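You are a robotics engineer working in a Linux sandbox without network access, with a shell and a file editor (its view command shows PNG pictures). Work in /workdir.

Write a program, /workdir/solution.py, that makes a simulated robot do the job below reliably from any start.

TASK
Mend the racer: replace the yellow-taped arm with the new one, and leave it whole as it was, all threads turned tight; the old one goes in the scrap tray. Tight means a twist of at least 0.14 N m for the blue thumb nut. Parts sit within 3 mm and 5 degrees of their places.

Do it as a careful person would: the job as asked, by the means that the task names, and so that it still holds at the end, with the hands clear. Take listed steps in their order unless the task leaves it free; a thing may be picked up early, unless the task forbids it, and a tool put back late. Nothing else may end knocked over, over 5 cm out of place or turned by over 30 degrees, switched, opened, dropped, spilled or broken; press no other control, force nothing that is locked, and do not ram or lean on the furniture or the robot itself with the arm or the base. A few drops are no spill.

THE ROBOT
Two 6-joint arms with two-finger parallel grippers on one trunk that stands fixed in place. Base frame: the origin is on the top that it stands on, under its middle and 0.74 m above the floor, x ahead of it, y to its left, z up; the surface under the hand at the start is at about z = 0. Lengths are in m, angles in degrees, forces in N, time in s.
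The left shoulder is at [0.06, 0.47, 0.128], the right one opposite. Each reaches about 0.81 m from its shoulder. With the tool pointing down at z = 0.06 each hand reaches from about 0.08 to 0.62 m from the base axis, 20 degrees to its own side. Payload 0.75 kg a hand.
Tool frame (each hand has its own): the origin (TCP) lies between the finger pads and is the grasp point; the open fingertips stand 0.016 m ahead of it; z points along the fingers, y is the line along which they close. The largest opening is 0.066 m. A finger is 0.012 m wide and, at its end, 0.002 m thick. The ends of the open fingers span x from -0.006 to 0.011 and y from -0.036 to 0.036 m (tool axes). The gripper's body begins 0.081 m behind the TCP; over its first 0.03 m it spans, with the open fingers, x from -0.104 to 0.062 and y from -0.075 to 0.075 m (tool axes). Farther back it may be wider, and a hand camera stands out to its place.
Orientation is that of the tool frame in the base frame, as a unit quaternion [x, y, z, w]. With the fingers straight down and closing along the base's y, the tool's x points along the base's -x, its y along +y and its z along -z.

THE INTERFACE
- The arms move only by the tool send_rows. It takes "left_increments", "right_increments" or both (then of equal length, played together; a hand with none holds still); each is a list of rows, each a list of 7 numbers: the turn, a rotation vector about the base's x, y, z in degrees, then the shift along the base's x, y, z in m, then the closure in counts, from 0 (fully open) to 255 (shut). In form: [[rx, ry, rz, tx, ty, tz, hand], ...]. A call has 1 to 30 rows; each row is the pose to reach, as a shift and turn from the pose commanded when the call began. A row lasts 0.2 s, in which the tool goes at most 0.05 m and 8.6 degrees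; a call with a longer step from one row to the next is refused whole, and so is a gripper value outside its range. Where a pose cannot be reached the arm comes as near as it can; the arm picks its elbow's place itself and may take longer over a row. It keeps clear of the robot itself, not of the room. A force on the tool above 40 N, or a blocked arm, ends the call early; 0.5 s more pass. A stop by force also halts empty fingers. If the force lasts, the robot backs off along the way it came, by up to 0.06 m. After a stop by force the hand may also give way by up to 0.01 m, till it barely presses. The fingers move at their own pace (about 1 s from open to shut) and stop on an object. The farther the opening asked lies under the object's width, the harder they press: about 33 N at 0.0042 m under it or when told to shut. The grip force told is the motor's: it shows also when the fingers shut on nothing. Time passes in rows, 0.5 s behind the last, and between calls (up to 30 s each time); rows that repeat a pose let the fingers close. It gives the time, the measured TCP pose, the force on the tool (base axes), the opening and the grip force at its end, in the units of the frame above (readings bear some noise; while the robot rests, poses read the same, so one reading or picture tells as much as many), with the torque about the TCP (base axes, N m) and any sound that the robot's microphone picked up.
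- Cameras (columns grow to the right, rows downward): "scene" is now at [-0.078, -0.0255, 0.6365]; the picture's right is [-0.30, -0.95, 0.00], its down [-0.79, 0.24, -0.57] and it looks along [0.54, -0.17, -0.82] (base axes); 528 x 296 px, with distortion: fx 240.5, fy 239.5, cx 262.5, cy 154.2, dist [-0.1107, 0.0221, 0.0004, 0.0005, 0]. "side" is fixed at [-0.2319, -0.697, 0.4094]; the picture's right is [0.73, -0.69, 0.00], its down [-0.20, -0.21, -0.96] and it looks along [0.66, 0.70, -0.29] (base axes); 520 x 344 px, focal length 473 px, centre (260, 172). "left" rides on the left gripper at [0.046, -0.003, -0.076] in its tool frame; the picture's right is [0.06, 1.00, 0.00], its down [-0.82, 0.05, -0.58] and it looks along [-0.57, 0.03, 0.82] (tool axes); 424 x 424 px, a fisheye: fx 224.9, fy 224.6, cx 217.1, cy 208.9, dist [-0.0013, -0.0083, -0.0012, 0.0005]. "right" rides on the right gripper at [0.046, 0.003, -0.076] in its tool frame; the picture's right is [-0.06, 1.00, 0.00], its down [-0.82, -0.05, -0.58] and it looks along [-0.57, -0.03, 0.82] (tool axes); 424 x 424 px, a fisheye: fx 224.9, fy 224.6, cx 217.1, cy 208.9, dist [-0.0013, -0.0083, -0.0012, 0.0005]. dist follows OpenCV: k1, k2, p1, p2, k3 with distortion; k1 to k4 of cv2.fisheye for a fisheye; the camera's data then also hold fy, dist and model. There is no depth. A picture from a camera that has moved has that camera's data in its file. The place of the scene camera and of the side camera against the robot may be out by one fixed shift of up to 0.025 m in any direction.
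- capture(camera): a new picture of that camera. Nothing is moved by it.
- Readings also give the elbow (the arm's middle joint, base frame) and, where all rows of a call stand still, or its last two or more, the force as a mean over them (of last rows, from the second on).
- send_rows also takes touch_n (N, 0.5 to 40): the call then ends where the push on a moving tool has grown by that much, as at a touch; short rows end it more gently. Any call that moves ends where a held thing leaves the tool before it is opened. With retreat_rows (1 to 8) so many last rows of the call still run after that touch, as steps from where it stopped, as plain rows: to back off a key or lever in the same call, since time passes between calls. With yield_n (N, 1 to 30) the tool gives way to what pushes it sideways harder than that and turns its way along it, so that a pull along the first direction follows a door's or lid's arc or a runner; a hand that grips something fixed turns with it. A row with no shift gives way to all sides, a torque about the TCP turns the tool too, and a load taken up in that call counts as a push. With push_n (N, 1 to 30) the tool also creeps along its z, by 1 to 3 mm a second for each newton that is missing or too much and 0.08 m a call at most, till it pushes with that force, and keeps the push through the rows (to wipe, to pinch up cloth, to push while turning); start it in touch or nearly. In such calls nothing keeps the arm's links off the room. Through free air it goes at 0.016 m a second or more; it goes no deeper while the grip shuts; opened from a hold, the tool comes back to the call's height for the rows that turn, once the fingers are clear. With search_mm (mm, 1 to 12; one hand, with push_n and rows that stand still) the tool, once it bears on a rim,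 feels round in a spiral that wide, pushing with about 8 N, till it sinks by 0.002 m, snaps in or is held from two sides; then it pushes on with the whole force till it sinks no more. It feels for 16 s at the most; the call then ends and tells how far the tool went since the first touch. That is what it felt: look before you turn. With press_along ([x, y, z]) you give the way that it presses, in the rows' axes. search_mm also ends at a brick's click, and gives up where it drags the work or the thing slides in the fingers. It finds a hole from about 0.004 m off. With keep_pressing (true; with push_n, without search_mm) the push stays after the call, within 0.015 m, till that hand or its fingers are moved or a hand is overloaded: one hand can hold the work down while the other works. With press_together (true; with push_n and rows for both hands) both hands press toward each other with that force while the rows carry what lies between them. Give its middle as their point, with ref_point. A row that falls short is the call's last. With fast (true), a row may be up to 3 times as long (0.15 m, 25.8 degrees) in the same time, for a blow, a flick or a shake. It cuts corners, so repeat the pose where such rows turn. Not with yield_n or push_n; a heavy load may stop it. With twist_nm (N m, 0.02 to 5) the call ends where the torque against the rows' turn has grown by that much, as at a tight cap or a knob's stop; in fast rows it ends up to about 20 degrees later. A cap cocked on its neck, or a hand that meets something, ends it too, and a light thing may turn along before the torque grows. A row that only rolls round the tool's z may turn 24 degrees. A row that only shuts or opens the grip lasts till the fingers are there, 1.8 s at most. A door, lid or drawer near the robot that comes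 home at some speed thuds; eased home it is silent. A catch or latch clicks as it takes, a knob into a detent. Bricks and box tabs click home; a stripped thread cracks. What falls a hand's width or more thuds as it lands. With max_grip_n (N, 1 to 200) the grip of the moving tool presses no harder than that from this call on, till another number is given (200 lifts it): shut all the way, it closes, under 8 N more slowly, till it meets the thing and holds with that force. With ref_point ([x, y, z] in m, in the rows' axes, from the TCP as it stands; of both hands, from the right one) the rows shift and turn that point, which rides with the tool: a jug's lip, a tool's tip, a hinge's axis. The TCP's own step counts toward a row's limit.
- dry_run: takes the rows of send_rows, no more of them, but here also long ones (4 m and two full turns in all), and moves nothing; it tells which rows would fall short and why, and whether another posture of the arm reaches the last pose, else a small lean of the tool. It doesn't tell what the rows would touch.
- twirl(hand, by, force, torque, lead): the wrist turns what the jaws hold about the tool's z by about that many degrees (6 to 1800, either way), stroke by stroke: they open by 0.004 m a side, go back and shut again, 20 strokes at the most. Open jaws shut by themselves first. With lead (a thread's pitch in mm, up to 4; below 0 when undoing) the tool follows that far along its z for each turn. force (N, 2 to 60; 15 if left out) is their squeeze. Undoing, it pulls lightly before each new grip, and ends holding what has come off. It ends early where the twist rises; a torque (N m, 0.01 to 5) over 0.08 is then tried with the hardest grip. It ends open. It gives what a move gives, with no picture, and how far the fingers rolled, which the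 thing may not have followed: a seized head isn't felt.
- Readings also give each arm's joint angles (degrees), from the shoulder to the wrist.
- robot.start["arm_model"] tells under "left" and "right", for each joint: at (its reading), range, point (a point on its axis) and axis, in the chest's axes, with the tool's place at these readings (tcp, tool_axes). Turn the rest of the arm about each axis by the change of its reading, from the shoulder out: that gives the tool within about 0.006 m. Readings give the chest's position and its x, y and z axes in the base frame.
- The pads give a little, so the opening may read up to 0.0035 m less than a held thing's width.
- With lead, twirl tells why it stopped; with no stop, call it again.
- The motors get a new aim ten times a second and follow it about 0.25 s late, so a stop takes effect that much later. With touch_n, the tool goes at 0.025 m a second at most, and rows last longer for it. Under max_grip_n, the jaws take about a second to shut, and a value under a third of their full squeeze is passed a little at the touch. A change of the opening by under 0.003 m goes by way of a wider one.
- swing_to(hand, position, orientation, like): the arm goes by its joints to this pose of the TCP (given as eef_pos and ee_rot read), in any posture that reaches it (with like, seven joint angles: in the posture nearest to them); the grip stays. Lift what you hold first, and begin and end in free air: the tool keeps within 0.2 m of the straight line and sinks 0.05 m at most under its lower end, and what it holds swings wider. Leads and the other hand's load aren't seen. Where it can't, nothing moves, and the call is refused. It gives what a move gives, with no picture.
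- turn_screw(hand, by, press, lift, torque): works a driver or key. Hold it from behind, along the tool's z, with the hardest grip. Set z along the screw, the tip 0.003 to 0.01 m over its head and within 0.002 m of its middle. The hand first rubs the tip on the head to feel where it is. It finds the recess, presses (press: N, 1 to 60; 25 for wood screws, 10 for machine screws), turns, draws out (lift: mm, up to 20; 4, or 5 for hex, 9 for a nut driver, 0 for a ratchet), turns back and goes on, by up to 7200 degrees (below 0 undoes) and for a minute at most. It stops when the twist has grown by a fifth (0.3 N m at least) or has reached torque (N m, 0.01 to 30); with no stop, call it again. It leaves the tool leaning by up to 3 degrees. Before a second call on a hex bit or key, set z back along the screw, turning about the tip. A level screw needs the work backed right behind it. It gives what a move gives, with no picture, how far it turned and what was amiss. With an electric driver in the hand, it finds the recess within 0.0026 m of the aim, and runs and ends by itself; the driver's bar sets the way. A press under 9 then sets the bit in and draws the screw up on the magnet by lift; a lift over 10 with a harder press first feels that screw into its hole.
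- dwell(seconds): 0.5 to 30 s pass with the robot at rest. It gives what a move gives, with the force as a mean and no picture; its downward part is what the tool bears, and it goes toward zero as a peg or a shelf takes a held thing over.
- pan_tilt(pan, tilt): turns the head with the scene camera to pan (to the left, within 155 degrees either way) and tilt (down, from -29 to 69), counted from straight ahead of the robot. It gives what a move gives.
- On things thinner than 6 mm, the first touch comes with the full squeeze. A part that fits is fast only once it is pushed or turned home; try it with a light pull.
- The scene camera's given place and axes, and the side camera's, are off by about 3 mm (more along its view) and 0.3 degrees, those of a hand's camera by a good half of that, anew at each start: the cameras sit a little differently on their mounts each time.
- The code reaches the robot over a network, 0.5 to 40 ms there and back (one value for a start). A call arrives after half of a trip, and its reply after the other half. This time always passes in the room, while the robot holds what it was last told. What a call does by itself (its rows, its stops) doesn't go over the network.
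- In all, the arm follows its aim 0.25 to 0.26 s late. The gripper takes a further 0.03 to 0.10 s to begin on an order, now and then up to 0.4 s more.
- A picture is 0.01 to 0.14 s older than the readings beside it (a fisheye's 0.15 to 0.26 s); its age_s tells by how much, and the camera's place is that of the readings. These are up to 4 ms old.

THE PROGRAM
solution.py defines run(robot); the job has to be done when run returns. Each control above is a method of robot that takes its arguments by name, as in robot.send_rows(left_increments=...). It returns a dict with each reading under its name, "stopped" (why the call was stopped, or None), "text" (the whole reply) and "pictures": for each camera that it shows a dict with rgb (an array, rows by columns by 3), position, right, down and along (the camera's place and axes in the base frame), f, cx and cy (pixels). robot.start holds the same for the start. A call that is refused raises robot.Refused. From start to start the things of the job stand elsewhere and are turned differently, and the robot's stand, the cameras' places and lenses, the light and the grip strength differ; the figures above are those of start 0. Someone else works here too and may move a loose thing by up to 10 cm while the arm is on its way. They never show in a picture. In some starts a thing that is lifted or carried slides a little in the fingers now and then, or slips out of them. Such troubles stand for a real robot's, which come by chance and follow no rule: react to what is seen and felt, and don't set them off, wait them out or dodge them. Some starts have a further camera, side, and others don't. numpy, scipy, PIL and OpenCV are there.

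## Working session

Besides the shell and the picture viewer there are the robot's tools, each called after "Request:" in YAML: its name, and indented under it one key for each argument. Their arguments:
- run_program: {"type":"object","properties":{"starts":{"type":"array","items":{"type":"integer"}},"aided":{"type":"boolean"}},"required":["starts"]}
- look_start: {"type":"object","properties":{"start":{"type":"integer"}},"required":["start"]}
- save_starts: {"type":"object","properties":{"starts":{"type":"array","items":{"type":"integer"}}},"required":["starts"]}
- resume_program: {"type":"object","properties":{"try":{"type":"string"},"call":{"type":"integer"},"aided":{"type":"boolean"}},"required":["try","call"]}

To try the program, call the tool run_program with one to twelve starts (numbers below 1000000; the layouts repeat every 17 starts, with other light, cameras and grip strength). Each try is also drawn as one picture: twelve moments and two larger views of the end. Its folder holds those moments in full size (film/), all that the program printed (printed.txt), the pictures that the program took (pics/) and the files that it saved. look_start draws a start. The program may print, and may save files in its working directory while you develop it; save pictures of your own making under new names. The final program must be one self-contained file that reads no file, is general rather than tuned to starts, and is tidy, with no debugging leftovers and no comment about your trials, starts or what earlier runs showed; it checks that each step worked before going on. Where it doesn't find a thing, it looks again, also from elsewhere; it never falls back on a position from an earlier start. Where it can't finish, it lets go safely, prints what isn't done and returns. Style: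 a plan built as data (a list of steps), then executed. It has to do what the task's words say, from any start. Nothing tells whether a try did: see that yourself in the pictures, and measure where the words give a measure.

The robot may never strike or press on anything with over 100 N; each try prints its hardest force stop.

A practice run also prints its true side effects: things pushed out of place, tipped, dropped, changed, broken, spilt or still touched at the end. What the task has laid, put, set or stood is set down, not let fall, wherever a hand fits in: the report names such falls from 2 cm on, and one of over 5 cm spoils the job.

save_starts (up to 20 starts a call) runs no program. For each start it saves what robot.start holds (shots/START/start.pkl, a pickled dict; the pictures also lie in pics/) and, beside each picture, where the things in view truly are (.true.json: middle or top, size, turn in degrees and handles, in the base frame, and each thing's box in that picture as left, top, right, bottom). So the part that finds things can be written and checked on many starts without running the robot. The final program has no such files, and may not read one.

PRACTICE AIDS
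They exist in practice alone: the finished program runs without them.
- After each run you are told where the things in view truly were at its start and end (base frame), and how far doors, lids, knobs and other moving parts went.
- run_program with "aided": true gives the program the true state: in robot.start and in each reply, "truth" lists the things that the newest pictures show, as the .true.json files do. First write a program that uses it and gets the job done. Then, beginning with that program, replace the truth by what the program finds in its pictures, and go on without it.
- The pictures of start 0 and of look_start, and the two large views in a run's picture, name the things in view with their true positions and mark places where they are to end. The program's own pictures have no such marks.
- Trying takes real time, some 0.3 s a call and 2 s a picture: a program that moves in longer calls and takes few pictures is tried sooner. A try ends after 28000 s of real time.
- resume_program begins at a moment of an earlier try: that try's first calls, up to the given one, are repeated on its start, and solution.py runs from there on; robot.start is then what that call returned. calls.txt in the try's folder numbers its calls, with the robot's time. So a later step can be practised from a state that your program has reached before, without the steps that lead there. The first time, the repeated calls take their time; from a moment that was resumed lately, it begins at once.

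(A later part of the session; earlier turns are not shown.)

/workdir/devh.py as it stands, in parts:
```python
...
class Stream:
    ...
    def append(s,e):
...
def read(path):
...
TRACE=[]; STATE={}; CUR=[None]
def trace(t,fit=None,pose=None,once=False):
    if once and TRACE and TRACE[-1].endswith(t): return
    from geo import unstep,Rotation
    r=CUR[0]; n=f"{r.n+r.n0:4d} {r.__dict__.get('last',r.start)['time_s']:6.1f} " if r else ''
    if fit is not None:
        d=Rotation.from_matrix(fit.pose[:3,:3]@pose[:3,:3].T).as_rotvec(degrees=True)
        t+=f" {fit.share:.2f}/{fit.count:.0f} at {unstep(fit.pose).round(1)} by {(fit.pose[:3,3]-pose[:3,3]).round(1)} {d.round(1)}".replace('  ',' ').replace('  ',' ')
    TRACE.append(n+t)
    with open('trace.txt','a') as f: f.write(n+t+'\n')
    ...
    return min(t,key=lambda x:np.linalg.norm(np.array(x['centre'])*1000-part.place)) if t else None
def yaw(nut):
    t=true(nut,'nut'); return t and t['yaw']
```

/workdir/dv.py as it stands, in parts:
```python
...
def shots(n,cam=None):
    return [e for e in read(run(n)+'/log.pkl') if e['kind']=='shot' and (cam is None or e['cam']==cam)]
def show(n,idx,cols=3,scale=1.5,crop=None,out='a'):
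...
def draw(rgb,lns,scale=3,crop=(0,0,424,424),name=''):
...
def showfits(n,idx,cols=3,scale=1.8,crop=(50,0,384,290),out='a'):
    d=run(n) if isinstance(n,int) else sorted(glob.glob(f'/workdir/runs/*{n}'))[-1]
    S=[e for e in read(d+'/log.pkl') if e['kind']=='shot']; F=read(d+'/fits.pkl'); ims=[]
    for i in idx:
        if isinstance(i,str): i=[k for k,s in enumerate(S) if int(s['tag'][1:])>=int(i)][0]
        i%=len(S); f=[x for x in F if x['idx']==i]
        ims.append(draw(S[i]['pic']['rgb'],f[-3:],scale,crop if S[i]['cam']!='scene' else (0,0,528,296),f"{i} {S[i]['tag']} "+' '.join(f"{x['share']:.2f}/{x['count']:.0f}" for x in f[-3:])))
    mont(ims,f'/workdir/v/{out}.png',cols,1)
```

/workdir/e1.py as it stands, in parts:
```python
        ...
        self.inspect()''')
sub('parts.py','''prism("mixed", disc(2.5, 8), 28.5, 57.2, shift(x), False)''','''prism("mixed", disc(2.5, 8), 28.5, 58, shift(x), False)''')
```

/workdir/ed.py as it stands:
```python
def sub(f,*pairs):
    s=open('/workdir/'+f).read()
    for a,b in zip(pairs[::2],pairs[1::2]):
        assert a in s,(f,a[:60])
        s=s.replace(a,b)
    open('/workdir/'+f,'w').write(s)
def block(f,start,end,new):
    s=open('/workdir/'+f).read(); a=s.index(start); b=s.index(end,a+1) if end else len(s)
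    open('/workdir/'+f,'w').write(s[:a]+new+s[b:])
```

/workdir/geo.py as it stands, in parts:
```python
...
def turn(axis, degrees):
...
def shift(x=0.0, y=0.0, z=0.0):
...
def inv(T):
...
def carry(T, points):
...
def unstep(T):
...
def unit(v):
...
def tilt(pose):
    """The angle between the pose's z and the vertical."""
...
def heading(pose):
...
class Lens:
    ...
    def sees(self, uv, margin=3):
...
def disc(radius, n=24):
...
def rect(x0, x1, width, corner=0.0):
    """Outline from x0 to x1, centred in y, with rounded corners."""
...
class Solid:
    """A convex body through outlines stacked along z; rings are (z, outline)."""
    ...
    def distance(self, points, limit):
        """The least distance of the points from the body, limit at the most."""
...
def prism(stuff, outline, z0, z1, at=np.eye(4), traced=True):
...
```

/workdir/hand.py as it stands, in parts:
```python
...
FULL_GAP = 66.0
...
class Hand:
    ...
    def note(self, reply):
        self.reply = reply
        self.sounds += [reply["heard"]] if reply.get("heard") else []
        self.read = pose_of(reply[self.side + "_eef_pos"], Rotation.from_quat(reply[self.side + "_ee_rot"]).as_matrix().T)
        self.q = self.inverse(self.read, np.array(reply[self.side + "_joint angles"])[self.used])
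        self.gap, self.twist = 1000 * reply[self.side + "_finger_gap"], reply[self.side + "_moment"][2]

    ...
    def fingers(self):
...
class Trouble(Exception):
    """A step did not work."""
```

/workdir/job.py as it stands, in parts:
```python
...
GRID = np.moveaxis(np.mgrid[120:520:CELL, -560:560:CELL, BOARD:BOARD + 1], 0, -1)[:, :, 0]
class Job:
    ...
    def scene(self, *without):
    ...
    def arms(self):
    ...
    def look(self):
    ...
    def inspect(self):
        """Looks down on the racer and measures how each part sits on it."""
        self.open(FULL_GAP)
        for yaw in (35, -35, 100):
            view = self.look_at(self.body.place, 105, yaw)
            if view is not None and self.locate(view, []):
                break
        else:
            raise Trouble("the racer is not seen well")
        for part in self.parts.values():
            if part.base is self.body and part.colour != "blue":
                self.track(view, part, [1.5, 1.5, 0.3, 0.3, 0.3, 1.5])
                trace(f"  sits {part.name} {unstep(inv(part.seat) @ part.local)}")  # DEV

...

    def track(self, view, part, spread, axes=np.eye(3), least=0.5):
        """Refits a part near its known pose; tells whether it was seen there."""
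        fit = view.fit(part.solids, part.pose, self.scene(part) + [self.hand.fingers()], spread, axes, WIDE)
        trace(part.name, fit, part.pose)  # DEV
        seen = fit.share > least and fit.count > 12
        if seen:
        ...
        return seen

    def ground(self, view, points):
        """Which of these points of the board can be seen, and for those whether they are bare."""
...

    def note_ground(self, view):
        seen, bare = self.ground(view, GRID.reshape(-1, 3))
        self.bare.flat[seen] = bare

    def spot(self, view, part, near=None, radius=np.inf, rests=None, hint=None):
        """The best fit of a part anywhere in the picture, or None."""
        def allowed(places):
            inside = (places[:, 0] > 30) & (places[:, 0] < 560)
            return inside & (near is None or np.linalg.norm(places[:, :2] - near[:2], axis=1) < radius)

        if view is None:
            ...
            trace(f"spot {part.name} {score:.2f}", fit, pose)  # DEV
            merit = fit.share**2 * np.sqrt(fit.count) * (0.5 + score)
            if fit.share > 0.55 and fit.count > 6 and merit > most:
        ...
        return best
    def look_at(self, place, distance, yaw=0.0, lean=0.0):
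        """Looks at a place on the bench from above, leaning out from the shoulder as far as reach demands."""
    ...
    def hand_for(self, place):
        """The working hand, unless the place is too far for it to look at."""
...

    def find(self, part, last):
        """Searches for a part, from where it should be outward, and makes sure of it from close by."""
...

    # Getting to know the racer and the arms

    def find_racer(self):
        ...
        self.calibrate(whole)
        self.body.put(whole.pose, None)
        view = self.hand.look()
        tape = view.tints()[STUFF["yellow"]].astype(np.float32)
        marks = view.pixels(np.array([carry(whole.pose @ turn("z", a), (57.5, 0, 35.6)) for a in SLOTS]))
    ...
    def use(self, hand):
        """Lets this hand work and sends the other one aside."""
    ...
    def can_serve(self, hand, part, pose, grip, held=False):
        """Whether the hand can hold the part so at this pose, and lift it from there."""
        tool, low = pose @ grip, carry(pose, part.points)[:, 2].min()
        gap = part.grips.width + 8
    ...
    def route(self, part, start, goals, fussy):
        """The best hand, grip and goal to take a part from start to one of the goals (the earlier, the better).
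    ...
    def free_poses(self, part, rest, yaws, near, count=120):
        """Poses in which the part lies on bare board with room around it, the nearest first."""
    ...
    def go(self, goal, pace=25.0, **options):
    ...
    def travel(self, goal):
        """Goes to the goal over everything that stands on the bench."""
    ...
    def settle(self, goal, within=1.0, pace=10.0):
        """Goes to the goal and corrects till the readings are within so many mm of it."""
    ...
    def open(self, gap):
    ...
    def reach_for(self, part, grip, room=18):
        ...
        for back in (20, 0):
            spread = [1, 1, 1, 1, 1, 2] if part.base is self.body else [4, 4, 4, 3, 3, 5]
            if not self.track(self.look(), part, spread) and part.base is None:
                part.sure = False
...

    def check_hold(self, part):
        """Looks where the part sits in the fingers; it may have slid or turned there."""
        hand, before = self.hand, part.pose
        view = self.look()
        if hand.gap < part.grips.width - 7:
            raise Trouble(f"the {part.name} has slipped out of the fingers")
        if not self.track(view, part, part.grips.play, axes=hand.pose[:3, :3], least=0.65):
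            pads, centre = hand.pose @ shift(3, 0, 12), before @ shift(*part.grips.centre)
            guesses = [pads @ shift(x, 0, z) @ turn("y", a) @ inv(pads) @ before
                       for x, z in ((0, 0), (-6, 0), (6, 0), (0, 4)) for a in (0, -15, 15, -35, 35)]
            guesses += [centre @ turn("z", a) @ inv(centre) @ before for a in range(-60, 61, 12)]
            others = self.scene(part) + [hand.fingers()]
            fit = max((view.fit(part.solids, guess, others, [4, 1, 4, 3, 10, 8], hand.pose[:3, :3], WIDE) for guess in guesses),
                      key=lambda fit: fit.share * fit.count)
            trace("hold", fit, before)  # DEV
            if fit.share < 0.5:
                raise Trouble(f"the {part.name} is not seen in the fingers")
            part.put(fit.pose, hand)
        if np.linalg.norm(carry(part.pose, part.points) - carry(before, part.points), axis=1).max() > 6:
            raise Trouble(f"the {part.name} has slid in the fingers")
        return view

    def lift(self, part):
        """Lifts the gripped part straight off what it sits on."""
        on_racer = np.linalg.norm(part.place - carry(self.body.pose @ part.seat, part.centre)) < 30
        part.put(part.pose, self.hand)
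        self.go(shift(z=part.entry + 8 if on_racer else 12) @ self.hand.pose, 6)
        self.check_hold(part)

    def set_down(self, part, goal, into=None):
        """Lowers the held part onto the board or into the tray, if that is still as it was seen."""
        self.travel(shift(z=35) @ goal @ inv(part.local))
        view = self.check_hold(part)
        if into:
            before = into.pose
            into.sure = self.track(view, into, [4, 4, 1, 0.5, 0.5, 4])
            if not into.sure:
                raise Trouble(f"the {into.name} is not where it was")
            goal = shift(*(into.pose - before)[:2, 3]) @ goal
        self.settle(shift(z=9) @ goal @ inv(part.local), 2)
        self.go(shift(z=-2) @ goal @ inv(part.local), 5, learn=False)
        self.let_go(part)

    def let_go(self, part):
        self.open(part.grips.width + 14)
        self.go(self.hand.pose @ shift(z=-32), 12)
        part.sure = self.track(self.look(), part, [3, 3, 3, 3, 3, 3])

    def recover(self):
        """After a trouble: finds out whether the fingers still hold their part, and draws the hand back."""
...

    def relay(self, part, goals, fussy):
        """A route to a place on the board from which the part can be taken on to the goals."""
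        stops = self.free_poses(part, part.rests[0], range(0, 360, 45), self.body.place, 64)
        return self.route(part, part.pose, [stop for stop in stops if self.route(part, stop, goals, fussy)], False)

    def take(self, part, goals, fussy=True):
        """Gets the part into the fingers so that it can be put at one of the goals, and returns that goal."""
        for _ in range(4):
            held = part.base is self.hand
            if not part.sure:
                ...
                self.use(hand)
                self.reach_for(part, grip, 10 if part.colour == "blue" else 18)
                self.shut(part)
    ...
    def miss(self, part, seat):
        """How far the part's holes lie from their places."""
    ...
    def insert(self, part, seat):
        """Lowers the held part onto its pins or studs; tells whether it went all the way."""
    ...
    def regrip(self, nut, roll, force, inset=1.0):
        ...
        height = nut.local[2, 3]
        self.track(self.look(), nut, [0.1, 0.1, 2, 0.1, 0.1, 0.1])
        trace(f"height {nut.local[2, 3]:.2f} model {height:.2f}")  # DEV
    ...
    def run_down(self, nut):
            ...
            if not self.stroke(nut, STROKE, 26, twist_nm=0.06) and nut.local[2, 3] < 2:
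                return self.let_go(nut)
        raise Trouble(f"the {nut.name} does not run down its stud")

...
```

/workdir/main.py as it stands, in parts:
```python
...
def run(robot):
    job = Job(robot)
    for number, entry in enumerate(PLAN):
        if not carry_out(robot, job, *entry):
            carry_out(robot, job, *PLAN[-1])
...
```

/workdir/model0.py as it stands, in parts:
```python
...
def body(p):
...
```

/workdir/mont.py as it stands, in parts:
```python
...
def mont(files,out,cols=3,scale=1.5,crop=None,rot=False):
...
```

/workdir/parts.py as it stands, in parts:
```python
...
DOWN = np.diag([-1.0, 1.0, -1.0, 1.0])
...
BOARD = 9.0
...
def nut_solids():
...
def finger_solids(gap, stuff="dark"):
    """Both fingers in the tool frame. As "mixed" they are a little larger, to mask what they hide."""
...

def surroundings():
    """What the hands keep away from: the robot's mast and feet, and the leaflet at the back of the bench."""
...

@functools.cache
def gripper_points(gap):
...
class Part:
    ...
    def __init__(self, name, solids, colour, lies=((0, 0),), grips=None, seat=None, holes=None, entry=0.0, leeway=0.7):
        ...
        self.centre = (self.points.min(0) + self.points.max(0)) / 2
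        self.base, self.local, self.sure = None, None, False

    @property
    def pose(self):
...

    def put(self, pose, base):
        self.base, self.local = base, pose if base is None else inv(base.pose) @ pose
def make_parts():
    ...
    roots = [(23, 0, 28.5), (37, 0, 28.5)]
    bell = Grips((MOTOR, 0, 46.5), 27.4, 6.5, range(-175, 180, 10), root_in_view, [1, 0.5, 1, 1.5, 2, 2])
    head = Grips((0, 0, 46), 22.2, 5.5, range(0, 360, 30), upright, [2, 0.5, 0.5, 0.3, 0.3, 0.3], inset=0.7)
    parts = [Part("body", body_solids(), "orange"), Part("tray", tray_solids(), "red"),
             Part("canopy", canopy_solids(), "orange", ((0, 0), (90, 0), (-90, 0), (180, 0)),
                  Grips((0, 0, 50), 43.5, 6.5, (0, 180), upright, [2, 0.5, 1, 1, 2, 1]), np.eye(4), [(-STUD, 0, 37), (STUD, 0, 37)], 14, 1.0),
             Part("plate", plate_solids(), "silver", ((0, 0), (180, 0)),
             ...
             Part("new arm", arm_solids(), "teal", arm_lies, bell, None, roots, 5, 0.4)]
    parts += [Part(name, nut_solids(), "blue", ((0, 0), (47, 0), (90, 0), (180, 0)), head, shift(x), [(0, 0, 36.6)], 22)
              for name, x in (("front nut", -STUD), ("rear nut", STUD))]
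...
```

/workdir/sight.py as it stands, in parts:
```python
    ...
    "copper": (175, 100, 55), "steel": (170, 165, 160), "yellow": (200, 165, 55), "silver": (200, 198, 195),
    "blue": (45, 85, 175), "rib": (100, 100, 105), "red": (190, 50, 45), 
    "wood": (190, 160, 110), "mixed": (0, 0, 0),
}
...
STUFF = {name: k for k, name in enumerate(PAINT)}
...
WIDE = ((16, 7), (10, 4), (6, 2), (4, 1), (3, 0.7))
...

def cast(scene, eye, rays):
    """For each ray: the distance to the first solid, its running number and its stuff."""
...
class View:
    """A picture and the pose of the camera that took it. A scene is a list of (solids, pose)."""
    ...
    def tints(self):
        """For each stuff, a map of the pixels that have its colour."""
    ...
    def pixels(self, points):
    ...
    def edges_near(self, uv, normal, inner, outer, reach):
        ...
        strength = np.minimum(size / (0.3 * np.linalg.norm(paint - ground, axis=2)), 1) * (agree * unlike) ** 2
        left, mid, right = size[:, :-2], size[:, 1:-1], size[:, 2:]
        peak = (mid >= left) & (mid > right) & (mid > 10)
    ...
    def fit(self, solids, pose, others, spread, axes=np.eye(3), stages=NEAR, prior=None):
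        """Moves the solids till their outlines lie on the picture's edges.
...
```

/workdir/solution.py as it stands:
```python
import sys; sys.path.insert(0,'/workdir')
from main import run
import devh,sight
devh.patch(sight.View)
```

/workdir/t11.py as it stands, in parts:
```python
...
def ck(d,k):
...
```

```bash
cd /workdir && cat > t13.py <<'EOF'
from dv import *
from sight import *
import sys
ims=[]
for r in sys.argv[1:]:
    d=f'runs/{r}'; S=[e for e in read(d+'/log.pkl') if e['kind']=='shot']; F=[f for f in read(d+'/fits.pkl') if f['n']==2]
    seen={}
    for f in F: seen.setdefault(f['idx'],f)
    L=list(seen.values())
    L=[f for k,f in enumerate(L) if f['share']<0.66 or k%9==0][:10]
    for f in L:
        pic=S[f['idx']]['pic']; v=View(pic,f['eye']); u=v.pixels(carry(f['pose'],[0,0,44])).round().astype(int)
        im=cv2.getRectSubPix(np.clip(v.rgb,0,255).astype(np.uint8)[...,::-1].copy(),(84,84),(float(u[0]),float(u[1])))
        im=cv2.resize(im,None,fx=1.9,fy=1.9,interpolation=cv2.INTER_CUBIC)
        cv2.putText(im,f"{r[-1]} {S[f['idx']]['tag']} {f['share']:.2f}",(2,12),0,0.45,(255,0,255),1); ims.append(im)
mont(ims,'v/a.png',10,1)
EOF
python3 t13.py 028_start1 028_start2 028_start3 028_start4 028_start8 028_start9
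```

```text
(no output)
```

View /workdir/v/a.png

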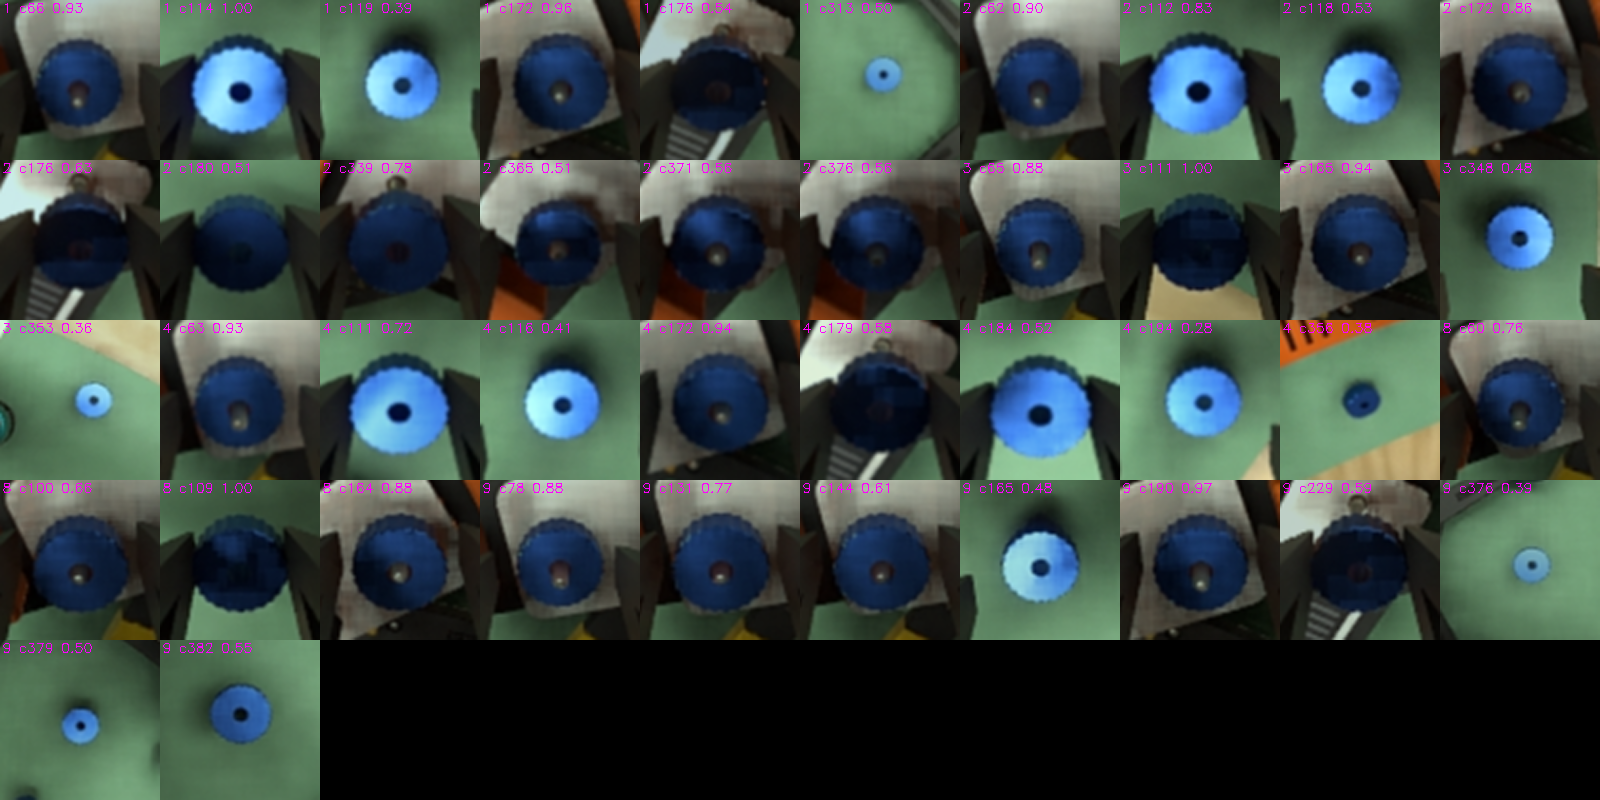

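```bash
cd /workdir && cat > /tmp/e2.py <<'EOF'
import sys; sys.path.insert(0,'/workdir')
from ed import *
sub('sight.py',
"""        left, mid, right = size[:, :-2]""","""        bluer = np.clip((blueness(inside) - blueness(outside)) / 0.2, 0, 1)
        strength = np.where((inner == STUFF["blue"])[:, None], np.minimum(size / 20, 1) * bluer**2, strength)
        left, mid, right = size[:, :-2]""",
"""def cast(scene, eye, rays):""","""def blueness(rgb):
    \"\"\"High on the nuts, whether they glare or lie in shade.\"\"\"
    return (rgb[..., 2] - rgb[..., 0]) / (rgb[..., 2] + rgb[..., 0] + 20)


def cast(scene, eye, rays):""",
""""red": (190, 50, 45), \n""",""""red": (190, 50, 45),\n""")
EOF
python3 /tmp/e2.py; cat > t13.py <<'EOF'
from dv import *
from t11 import *
import sys
ims=[]
for r in sys.argv[1:]:
    d=f'runs/{r}'; S=[e for e in read(d+'/log.pkl') if e['kind']=='shot']; F=[f for f in read(d+'/fits.pkl') if f['n']==2]
    j=ck(r,1); seen={}
    for f in F: seen.setdefault(f['idx'],f)
    L=list(seen.values())
    L=[f for k,f in enumerate(L) if f['share']<0.66 or k%9==0][:10]
    for f in L:
        s=S[f['idx']]; pic=s['pic']; v=View(pic,f['eye']); h=[h for h in j.hands if h.side==s['cam']][0]
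        fing=(finger_solids(1000*s['o'][s['cam']+'_finger_gap'],'mixed'),f['eye']@inv(h.mount))
        p0=shift(*carry(f['pose'],[0,0,46]))@shift(z=-46)
        g=v.fit(nut_solids(),p0,[fing],[4,4,4,.3,.3,.3],stages=WIDE)
        u=v.pixels(carry(g.pose,[0,0,44])).round().astype(int)
        im=draw(v.rgb,[v.last],2,(max(u[0]-40,0),max(u[1]-40,0),max(u[0]-40,0)+80,max(u[1]-40,0)+80),'')
        im=cv2.resize(im,(160,160))
        cv2.putText(im,f"{r[-1]} {s['tag']} {g.share:.2f} {g.pose[2,3]:.1f}",(2,12),0,0.42,(255,0,255),1); ims.append(im)
mont(ims,'v/a.png',10,1)
EOF
python3 t13.py 028_start1 028_start2 028_start3 028_start4 028_start8 028_start9
```

```text
(no output)
```

View /workdir/v/a.png

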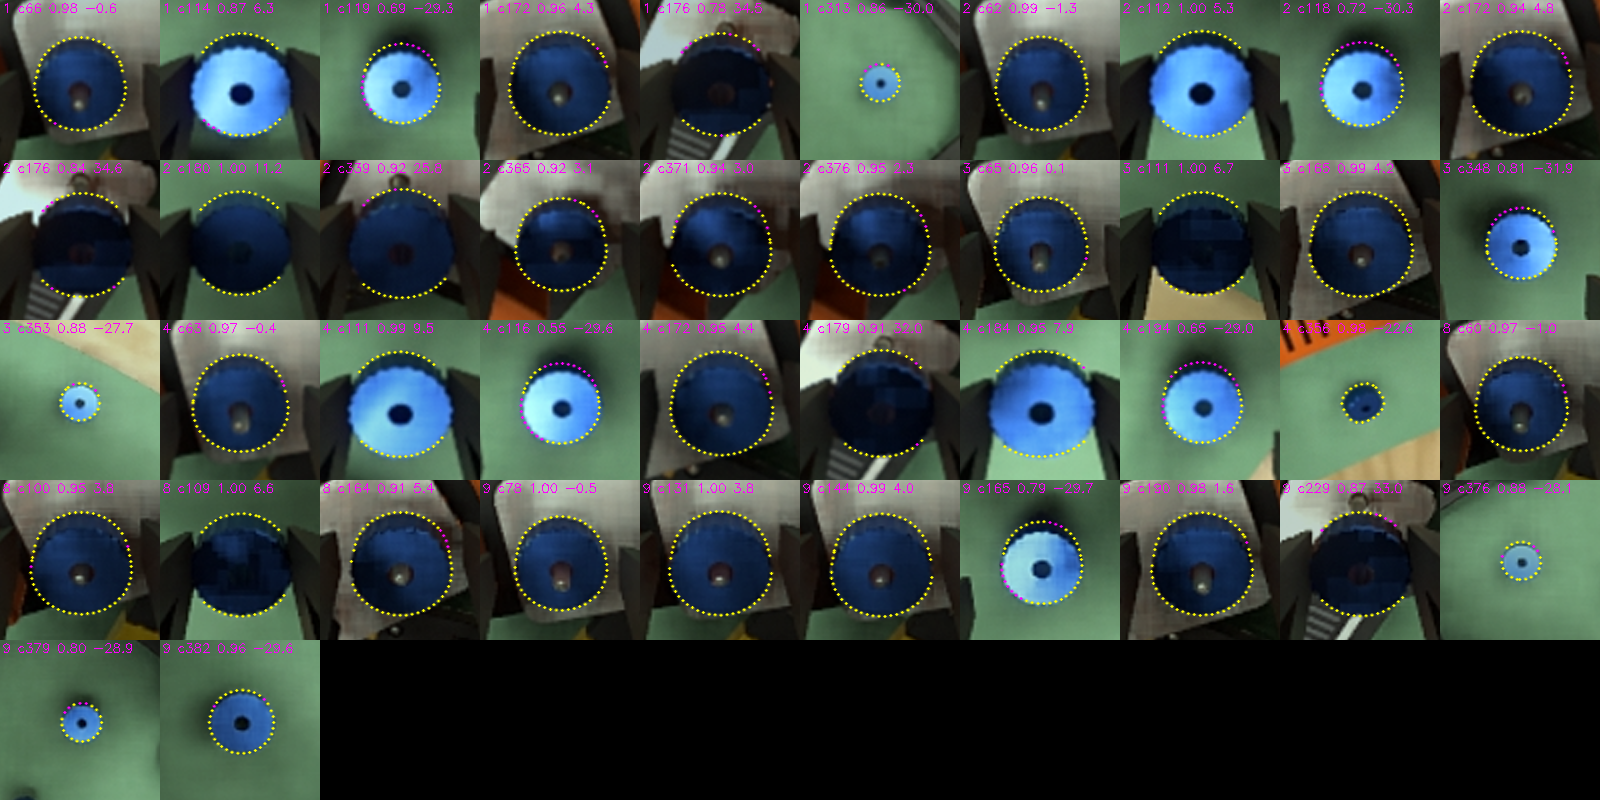

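```bash
cd /workdir && cat > /tmp/e3.py <<'EOF'
import sys; sys.path.insert(0,'/workdir')
from ed import *
block('parts.py','def surroundings','@functools.cache','''def surroundings(y=0.0, width=1600.0):
    """What the hands keep away from: the robot's mast and feet, the back wall, and the leaflet that stands around y."""
    return [prism("mixed", disc(55), 0, 700), *[prism("mixed", disc(85), 0, 160, shift(60, side)) for side in (-470, 470)],
            prism("mixed", rect(680, 900, 2000), 0, 700),
            Solid("mixed", [(0, rect(505, 800, width)), (280, rect(600, 800, width))], shift(y=y))]


''')
sub('parts.py',
"""        self.base, self.local, self.sure = None, None, False
""","""        self.size = np.ptp(self.points, axis=0).max()
        self.small = self.size < 30
        self.base, self.local, self.sure = None, None, False
""",
"""    def put(self, pose, base):""","""    def lowest(self, pose):
        return carry(pose, self.points)[:, 2].min()

    def put(self, pose, base):""",
"((0, 0), (47, 0), (90, 0), (180, 0)), head","((0, 0), (47, 0), (90, 0)), head",
"range(-175, 180, 10), root_in_view, [1, 0.5, 1, 1.5, 2, 2])","range(-175, 180, 10), root_in_view, [1, 0.5, 2, 1.5, 2, 2])",
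"upright, [2, 0.5, 0.5, 0.3, 0.3, 0.3], inset=0.7)","upright, [0.25, 0.3, 3, 0.3, 0.3, 0.3], inset=0.7)",
"upright, [2, 0.5, 1, 1, 2, 1])","upright, [2, 0.5, 3, 1, 2, 1])")

block('job.py','    def track(self','    def ground(self','''    def track(self, view, part, spread=None):
        """Refits a part near its known pose; tells whether it was seen there. A nut's size says little of its distance."""
        if spread is None and part.base is self.body:
            spread = [0.1, 0.1, 2, 0.1, 0.1, 0.1] if part.small else [1.5, 1.5, 1, 1, 1, 2]
        elif spread is None:
            spread = [4, 4, 0.3, 1, 1, 1] if part.small else [4, 4, 4, 3, 3, 5]
        fit = view.fit(part.solids, part.pose, self.scene(part) + [self.hand.fingers()], spread, stages=WIDE)
        trace(part.name, fit, part.pose, part=part)  # DEV
        seen = fit.share > 0.5 and fit.count > 12
        if seen:
            part.put(fit.pose, part.base)
        return seen

''')
block('job.py','    def ground(self','    def spot(self','''    def note_ground(self, view):
        """Marks which of the board's points in sight are bare."""
        points = GRID.reshape(-1, 3)
        uv, rays = view.pixels(points), unit(points - view.eye[:3, 3])
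        seen = np.flatnonzero(view.lens.sees(uv) & (rays[:, 2] < -0.6))
        seen = seen[np.isinf(cast(self.scene() + [self.hand.fingers()], view.eye[:3, 3], rays[seen])[0])]
        u, v = np.round(uv[seen]).astype(int).T
        self.bare.flat[seen] = view.tints()[STUFF["ground"]][v, u]

''')
sub('job.py',
"merit = fit.share**2 * np.sqrt(fit.count) * (0.5 + score)","merit = fit.share**2 * np.sqrt(fit.count) * (0.5 + score) * (1 if tilt(fit.pose) < 25 else 0.8)",
"""        self.body.put(whole.pose, None)
""","""        self.body.put(whole.pose, None)
        self.around = surroundings(self.body.place[1], 620)
""")
block('job.py','    def find(self','    # Getting to know','''    def gauge(self, nut, first):
        """Takes a nut's height from a second look from another side, and from that height which way up it lies."""
        eyes, ways = [first.eye[:3, 3]], [unit(nut.place - first.eye[:3, 3])]
        view = self.look_at(nut.place, 90, 130)
        if view is not None and self.track(view, nut, [8, 8, 3, 1, 1, 1]):
            eyes, ways = eyes + [view.eye[:3, 3]], ways + [unit(nut.place - view.eye[:3, 3])]
            across = [np.eye(3) - np.outer(way, way) for way in ways]
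            place = np.linalg.solve(sum(across), sum(a @ eye for a, eye in zip(across, eyes)))
            nut.local = shift(*(place - nut.place)) @ nut.local
        flipped = nut.pose @ shift(*nut.grips.centre) @ turn("x", 180) @ inv(shift(*nut.grips.centre))
        gaps = [min(abs(nut.lowest(pose) - level) for level in (0, BOARD)) for pose in (nut.pose, flipped)]
        trace(f"gauge {nut.lowest(nut.pose):.1f} {devh.err(nut, nut.pose)}")  # DEV
        if gaps[1] < gaps[0] - 1.5 and tilt(nut.pose) < 25:
            nut.local = flipped

    def find(self, part, last):
        """Searches for a part, from where it should be outward, and makes sure of it from close by."""
        rests = part.rests
        if part.local is not None:
            part.put(part.pose, None)
            if np.linalg.norm((last - self.body.place)[:2]) < 130:
                rests = rests + [shift(z=height) @ rests[0] for height in (19, 28)]
        part.sure = False
        places = sorted((np.array([x, y, last[2]]) for x in (170, 360) for y in range(-480, 400, 170)),
                        key=lambda place: np.linalg.norm(place - last))
        for place, yaw in [(last, -40), (last, 70)] + [(place, -20) for place in places]:
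            self.use(self.hand_for(place))
            self.open(FULL_GAP)
            fit = self.spot(self.look_at(place, 200, yaw), part, rests=rests)
            if fit:
                place = carry(fit.pose, part.centre)
                self.use(self.hand_for(place))
                view = self.look_at(place, 85 + part.size / 3)
                fit = self.spot(view, part, place, 70, rests, fit.pose)
            if fit:
                break
        else:
            raise Trouble(f"the {part.name} is nowhere to be seen")
        half_turn = part.name in ("canopy", "plate") and fit.pose[:3, 0] @ part.pose[:3, 0] < 0
        part.local, part.sure = fit.pose @ turn("z", 180 * half_turn), True
        if part.small:
            self.gauge(part, view)

''')
sub('job.py',
"tool, low = pose @ grip, carry(pose, part.points)[:, 2].min()","tool, low = pose @ grip, part.lowest(pose)",
"""            spread = [1, 1, 1, 1, 1, 2] if part.base is self.body else [4, 4, 4, 3, 3, 5]
            if not self.track(self.look(), part, spread) and part.base is None:""","""            if not self.track(self.look(), part) and part.base is None:""",
"""        self.track(self.look(), nut, [0.1, 0.1, 2, 0.1, 0.1, 0.1])""","""        self.track(self.look(), nut)""",
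"10 if part.colour == \"blue\" else 18","10 if part.small else 18",
"part.base is self.body and part.colour != \"blue\"","part.base is self.body and not part.small")
block('job.py','    def check_hold(self','    def recover(self','''    def check_hold(self, part):
        """Looks where the part sits in the fingers; it may have slid or turned there."""
        hand, before = self.hand, part.pose
        view = self.look()
        if hand.gap < part.grips.width - 7:
            raise Trouble(f"the {part.name} has slipped out of the fingers")
        others, axes = self.scene(part) + [hand.fingers()], hand.pose[:3, :3]
        fit = view.fit(part.solids, before, others, part.grips.play, axes, WIDE)
        trace(part.name, fit, before, part=part)  # DEV
        if fit.share < 0.7:
            pads, centre = hand.pose @ shift(3, 0, 12), before @ shift(*part.grips.centre)
            guesses = [pads @ shift(x, 0, z) @ turn("y", a) @ inv(pads) @ before
                       for x, z in ((0, 0), (-6, 0), (6, 0), (0, 5)) for a in (0, -15, 15, -35, 35)]
            guesses += [centre @ turn("z", a) @ inv(centre) @ before for a in range(-60, 61, 12)]
            other = max((view.fit(part.solids, guess, others, [4, 1, 4, 3, 10, 8], axes, WIDE) for guess in guesses),
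                        key=lambda fit: fit.share * fit.count)
            trace("hold", other, before, part=part)  # DEV
            if other.share > fit.share + 0.12 and other.share * other.count > 1.25 * fit.share * fit.count:
                fit = other
        if fit.share < 0.45:
            raise Trouble(f"the {part.name} is not seen in the fingers")
        part.put(fit.pose, hand)
        if np.linalg.norm(carry(part.pose, part.points) - carry(before, part.points), axis=1).max() > 6:
            raise Trouble(f"the {part.name} has slid in the fingers")
        return view

    def lift(self, part):
        """Lifts the gripped part straight off what it sits on."""
        on_racer = np.linalg.norm(part.place - carry(self.body.pose @ part.seat, part.centre)) < 30
        part.put(part.pose, self.hand)
        if part.small:
            self.track(self.look(), part, [2, 2, 0.3, 0.3, 0.3, 0.3])
        self.go(shift(z=part.entry + 8 if on_racer else 12) @ self.hand.pose, 6)
        self.check_hold(part)

    def set_down(self, part, goal, into=None):
        """Lowers the held part onto the board, or into the tray if that is still where it was seen."""
        self.travel(shift(z=35) @ goal @ inv(part.local))
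        view = self.check_hold(part)
        if into:
            before = into.pose
            into.sure = self.track(view, into, [4, 4, 1, 0.5, 0.5, 4])
            if not into.sure:
                raise Trouble(f"the {into.name} is not where it was")
            goal = shift(*(into.pose - before)[:2, 3]) @ goal
        self.settle(shift(z=9) @ goal @ inv(part.local), 2)
        self.go(shift(z=-2) @ goal @ inv(part.local), 5, learn=False)
        self.let_go(part, shift(z=part.lowest(goal) - part.lowest(part.pose)) @ part.pose, None)

    def let_go(self, part, pose, base):
        """Opens, draws back and looks whether the part has stayed at about this pose."""
        part.put(pose, base)
        self.open(part.grips.width + 14)
        self.go(self.hand.pose @ shift(z=-32), 12)
        part.sure = self.track(self.look(), part)

''')
sub('job.py',
"""        self.let_go(part)
        if not part.sure or np.abs(self.miss(part, seat)).max() > 3:
            raise Trouble(f"the {part.name} has not stayed at its place")
        part.base, part.local = self.body, seat
""","""        self.let_go(part, self.body.pose @ seat, self.body)
        if not part.sure or np.abs(self.miss(part, seat)).max() > 3:
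            part.put(part.pose, None)
            raise Trouble(f"the {part.name} has not stayed at its place")
        part.local = seat
""",
"return self.let_go(nut)","return self.let_go(nut, nut.pose, self.body)",
"""        self.let_go(nut)
""","""        self.let_go(nut, nut.pose, self.body)
""")
block('job.py','    def relay(self','    def take(self','''    def relay(self, part, goals, fussy):
        """A route to a place on the board from which the part can be taken on to the goals, or else at least on its side."""
        stops = self.free_poses(part, part.rests[0], range(0, 360, 45), self.body.place, 64)
        way = self.route(part, part.pose, [stop for stop in stops if self.route(part, stop, goals, fussy)], False)
        for rest in part.rests[1:]:
            way = way or self.route(part, part.pose, self.free_poses(part, rest, range(0, 360, 30), self.body.place), False)
        return way

''')
sub('devh.py',"def trace(t,fit=None,pose=None,once=False):","def trace(t,fit=None,pose=None,once=False,part=None):",
"""    TRACE.append(n+t)""","""    if part is not None: t=f"{t.split(' at ')[0]} by {t.split(' by ')[1]} err {err(part,fit.pose)}"
    TRACE.append(n+t)""",
"def yaw(nut):",'''FRAME=[None]; JOB=[None]
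def err(part,pose):
    """estimate minus truth, in the frame of the racer"""
    from geo import carry,tilt,heading,turn,shift
    job=JOB[0]; T=CUR[0].truth
    if not T or job is None or job.body.local is None: return ''
    A=[np.array(t['centre'])*1000 for t in T if t['name'].endswith('arm') and 'centre' in t]
    P=[(p.place,min(A,key=lambda a:np.linalg.norm(a-p.place))) for p in job.arms() if A]
    P=np.array([x for x in P if np.linalg.norm(x[0]-x[1])<40])
    if len(P)>=3:
        a,b=P[:,0]-P[:,0].mean(0),P[:,1]-P[:,1].mean(0)
        ang=np.degrees(np.arctan2((a[:,0]*b[:,1]-a[:,1]*b[:,0]).sum(),(a[:,:2]*b[:,:2]).sum()))
        FRAME[0]=shift(*P[:,1].mean(0)[:2])@turn('z',ang)@shift(*-P[:,0].mean(0)[:2])
    if FRAME[0] is None: return ''
    W=FRAME[0]@pose; c=carry(W,part.centre); nm=part.name.split()[-1] if 'arm' not in part.name else 'arm'
    C=[t for t in T if t['name'].endswith(nm) and 'centre' in t]
    if not C: return '?'
    t=min(C,key=lambda t:np.linalg.norm(np.array(t['centre'])*1000-c))
    dy=0 if part.small else (heading(W)-t['yaw']+90)%180-90
    return f"{(c-np.array(t['centre'])*1000).round(1)} y{dy:.0f} t{tilt(W):.0f}/{t.get('tilt')}"
def yaw(nut):''')
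sub('main.py',"""    job = Job(robot)
""","""    job = Job(robot)
    devh.JOB[0] = job  # DEV
""")
EOF
python3 /tmp/e3.py; cat > /tmp/t.py <<'EOF'
import sys; sys.path.insert(0,'/workdir')
from t11 import *
j=ck('028_start8',-1); j.around=surroundings(j.body.place[1],620); p=j.parts['new arm']; print(unstep(p.pose),p.place,j.body.place)
t=time.time(); goals=[j.body.pose@p.seat]
print(j.route(p,p.pose,goals,True),time.time()-t)
w=j.relay(p,goals,True); print(w and (w[0].side,unstep(p.pose@w[1]@DOWN),unstep(w[2]@w[1]@DOWN),unstep(w[2])),time.time()-t)
EOF
python3 /tmp/t.py
```

```text
[ 472.4 -412.    23.7  -52.6   97.5  -86.3] [ 468.8 -488.2   17.6] [ 334.7 -172.1   33.4]
None 0.003726959228515625
('right', array([ 452.8, -521.9,   24.7,  -20.6,   -3.7,  145.9]), array([ 320.7,   11.2,   37.7,   23.3,    2. , -148.3]), array([234.7,  79.2,  16.7, -87.5,  43.1, -52.1])) 9.772702693939209
```

```bash
cd /workdir && python3 build.py dev && python3 -c "import main"
```

```text
(no output)
```

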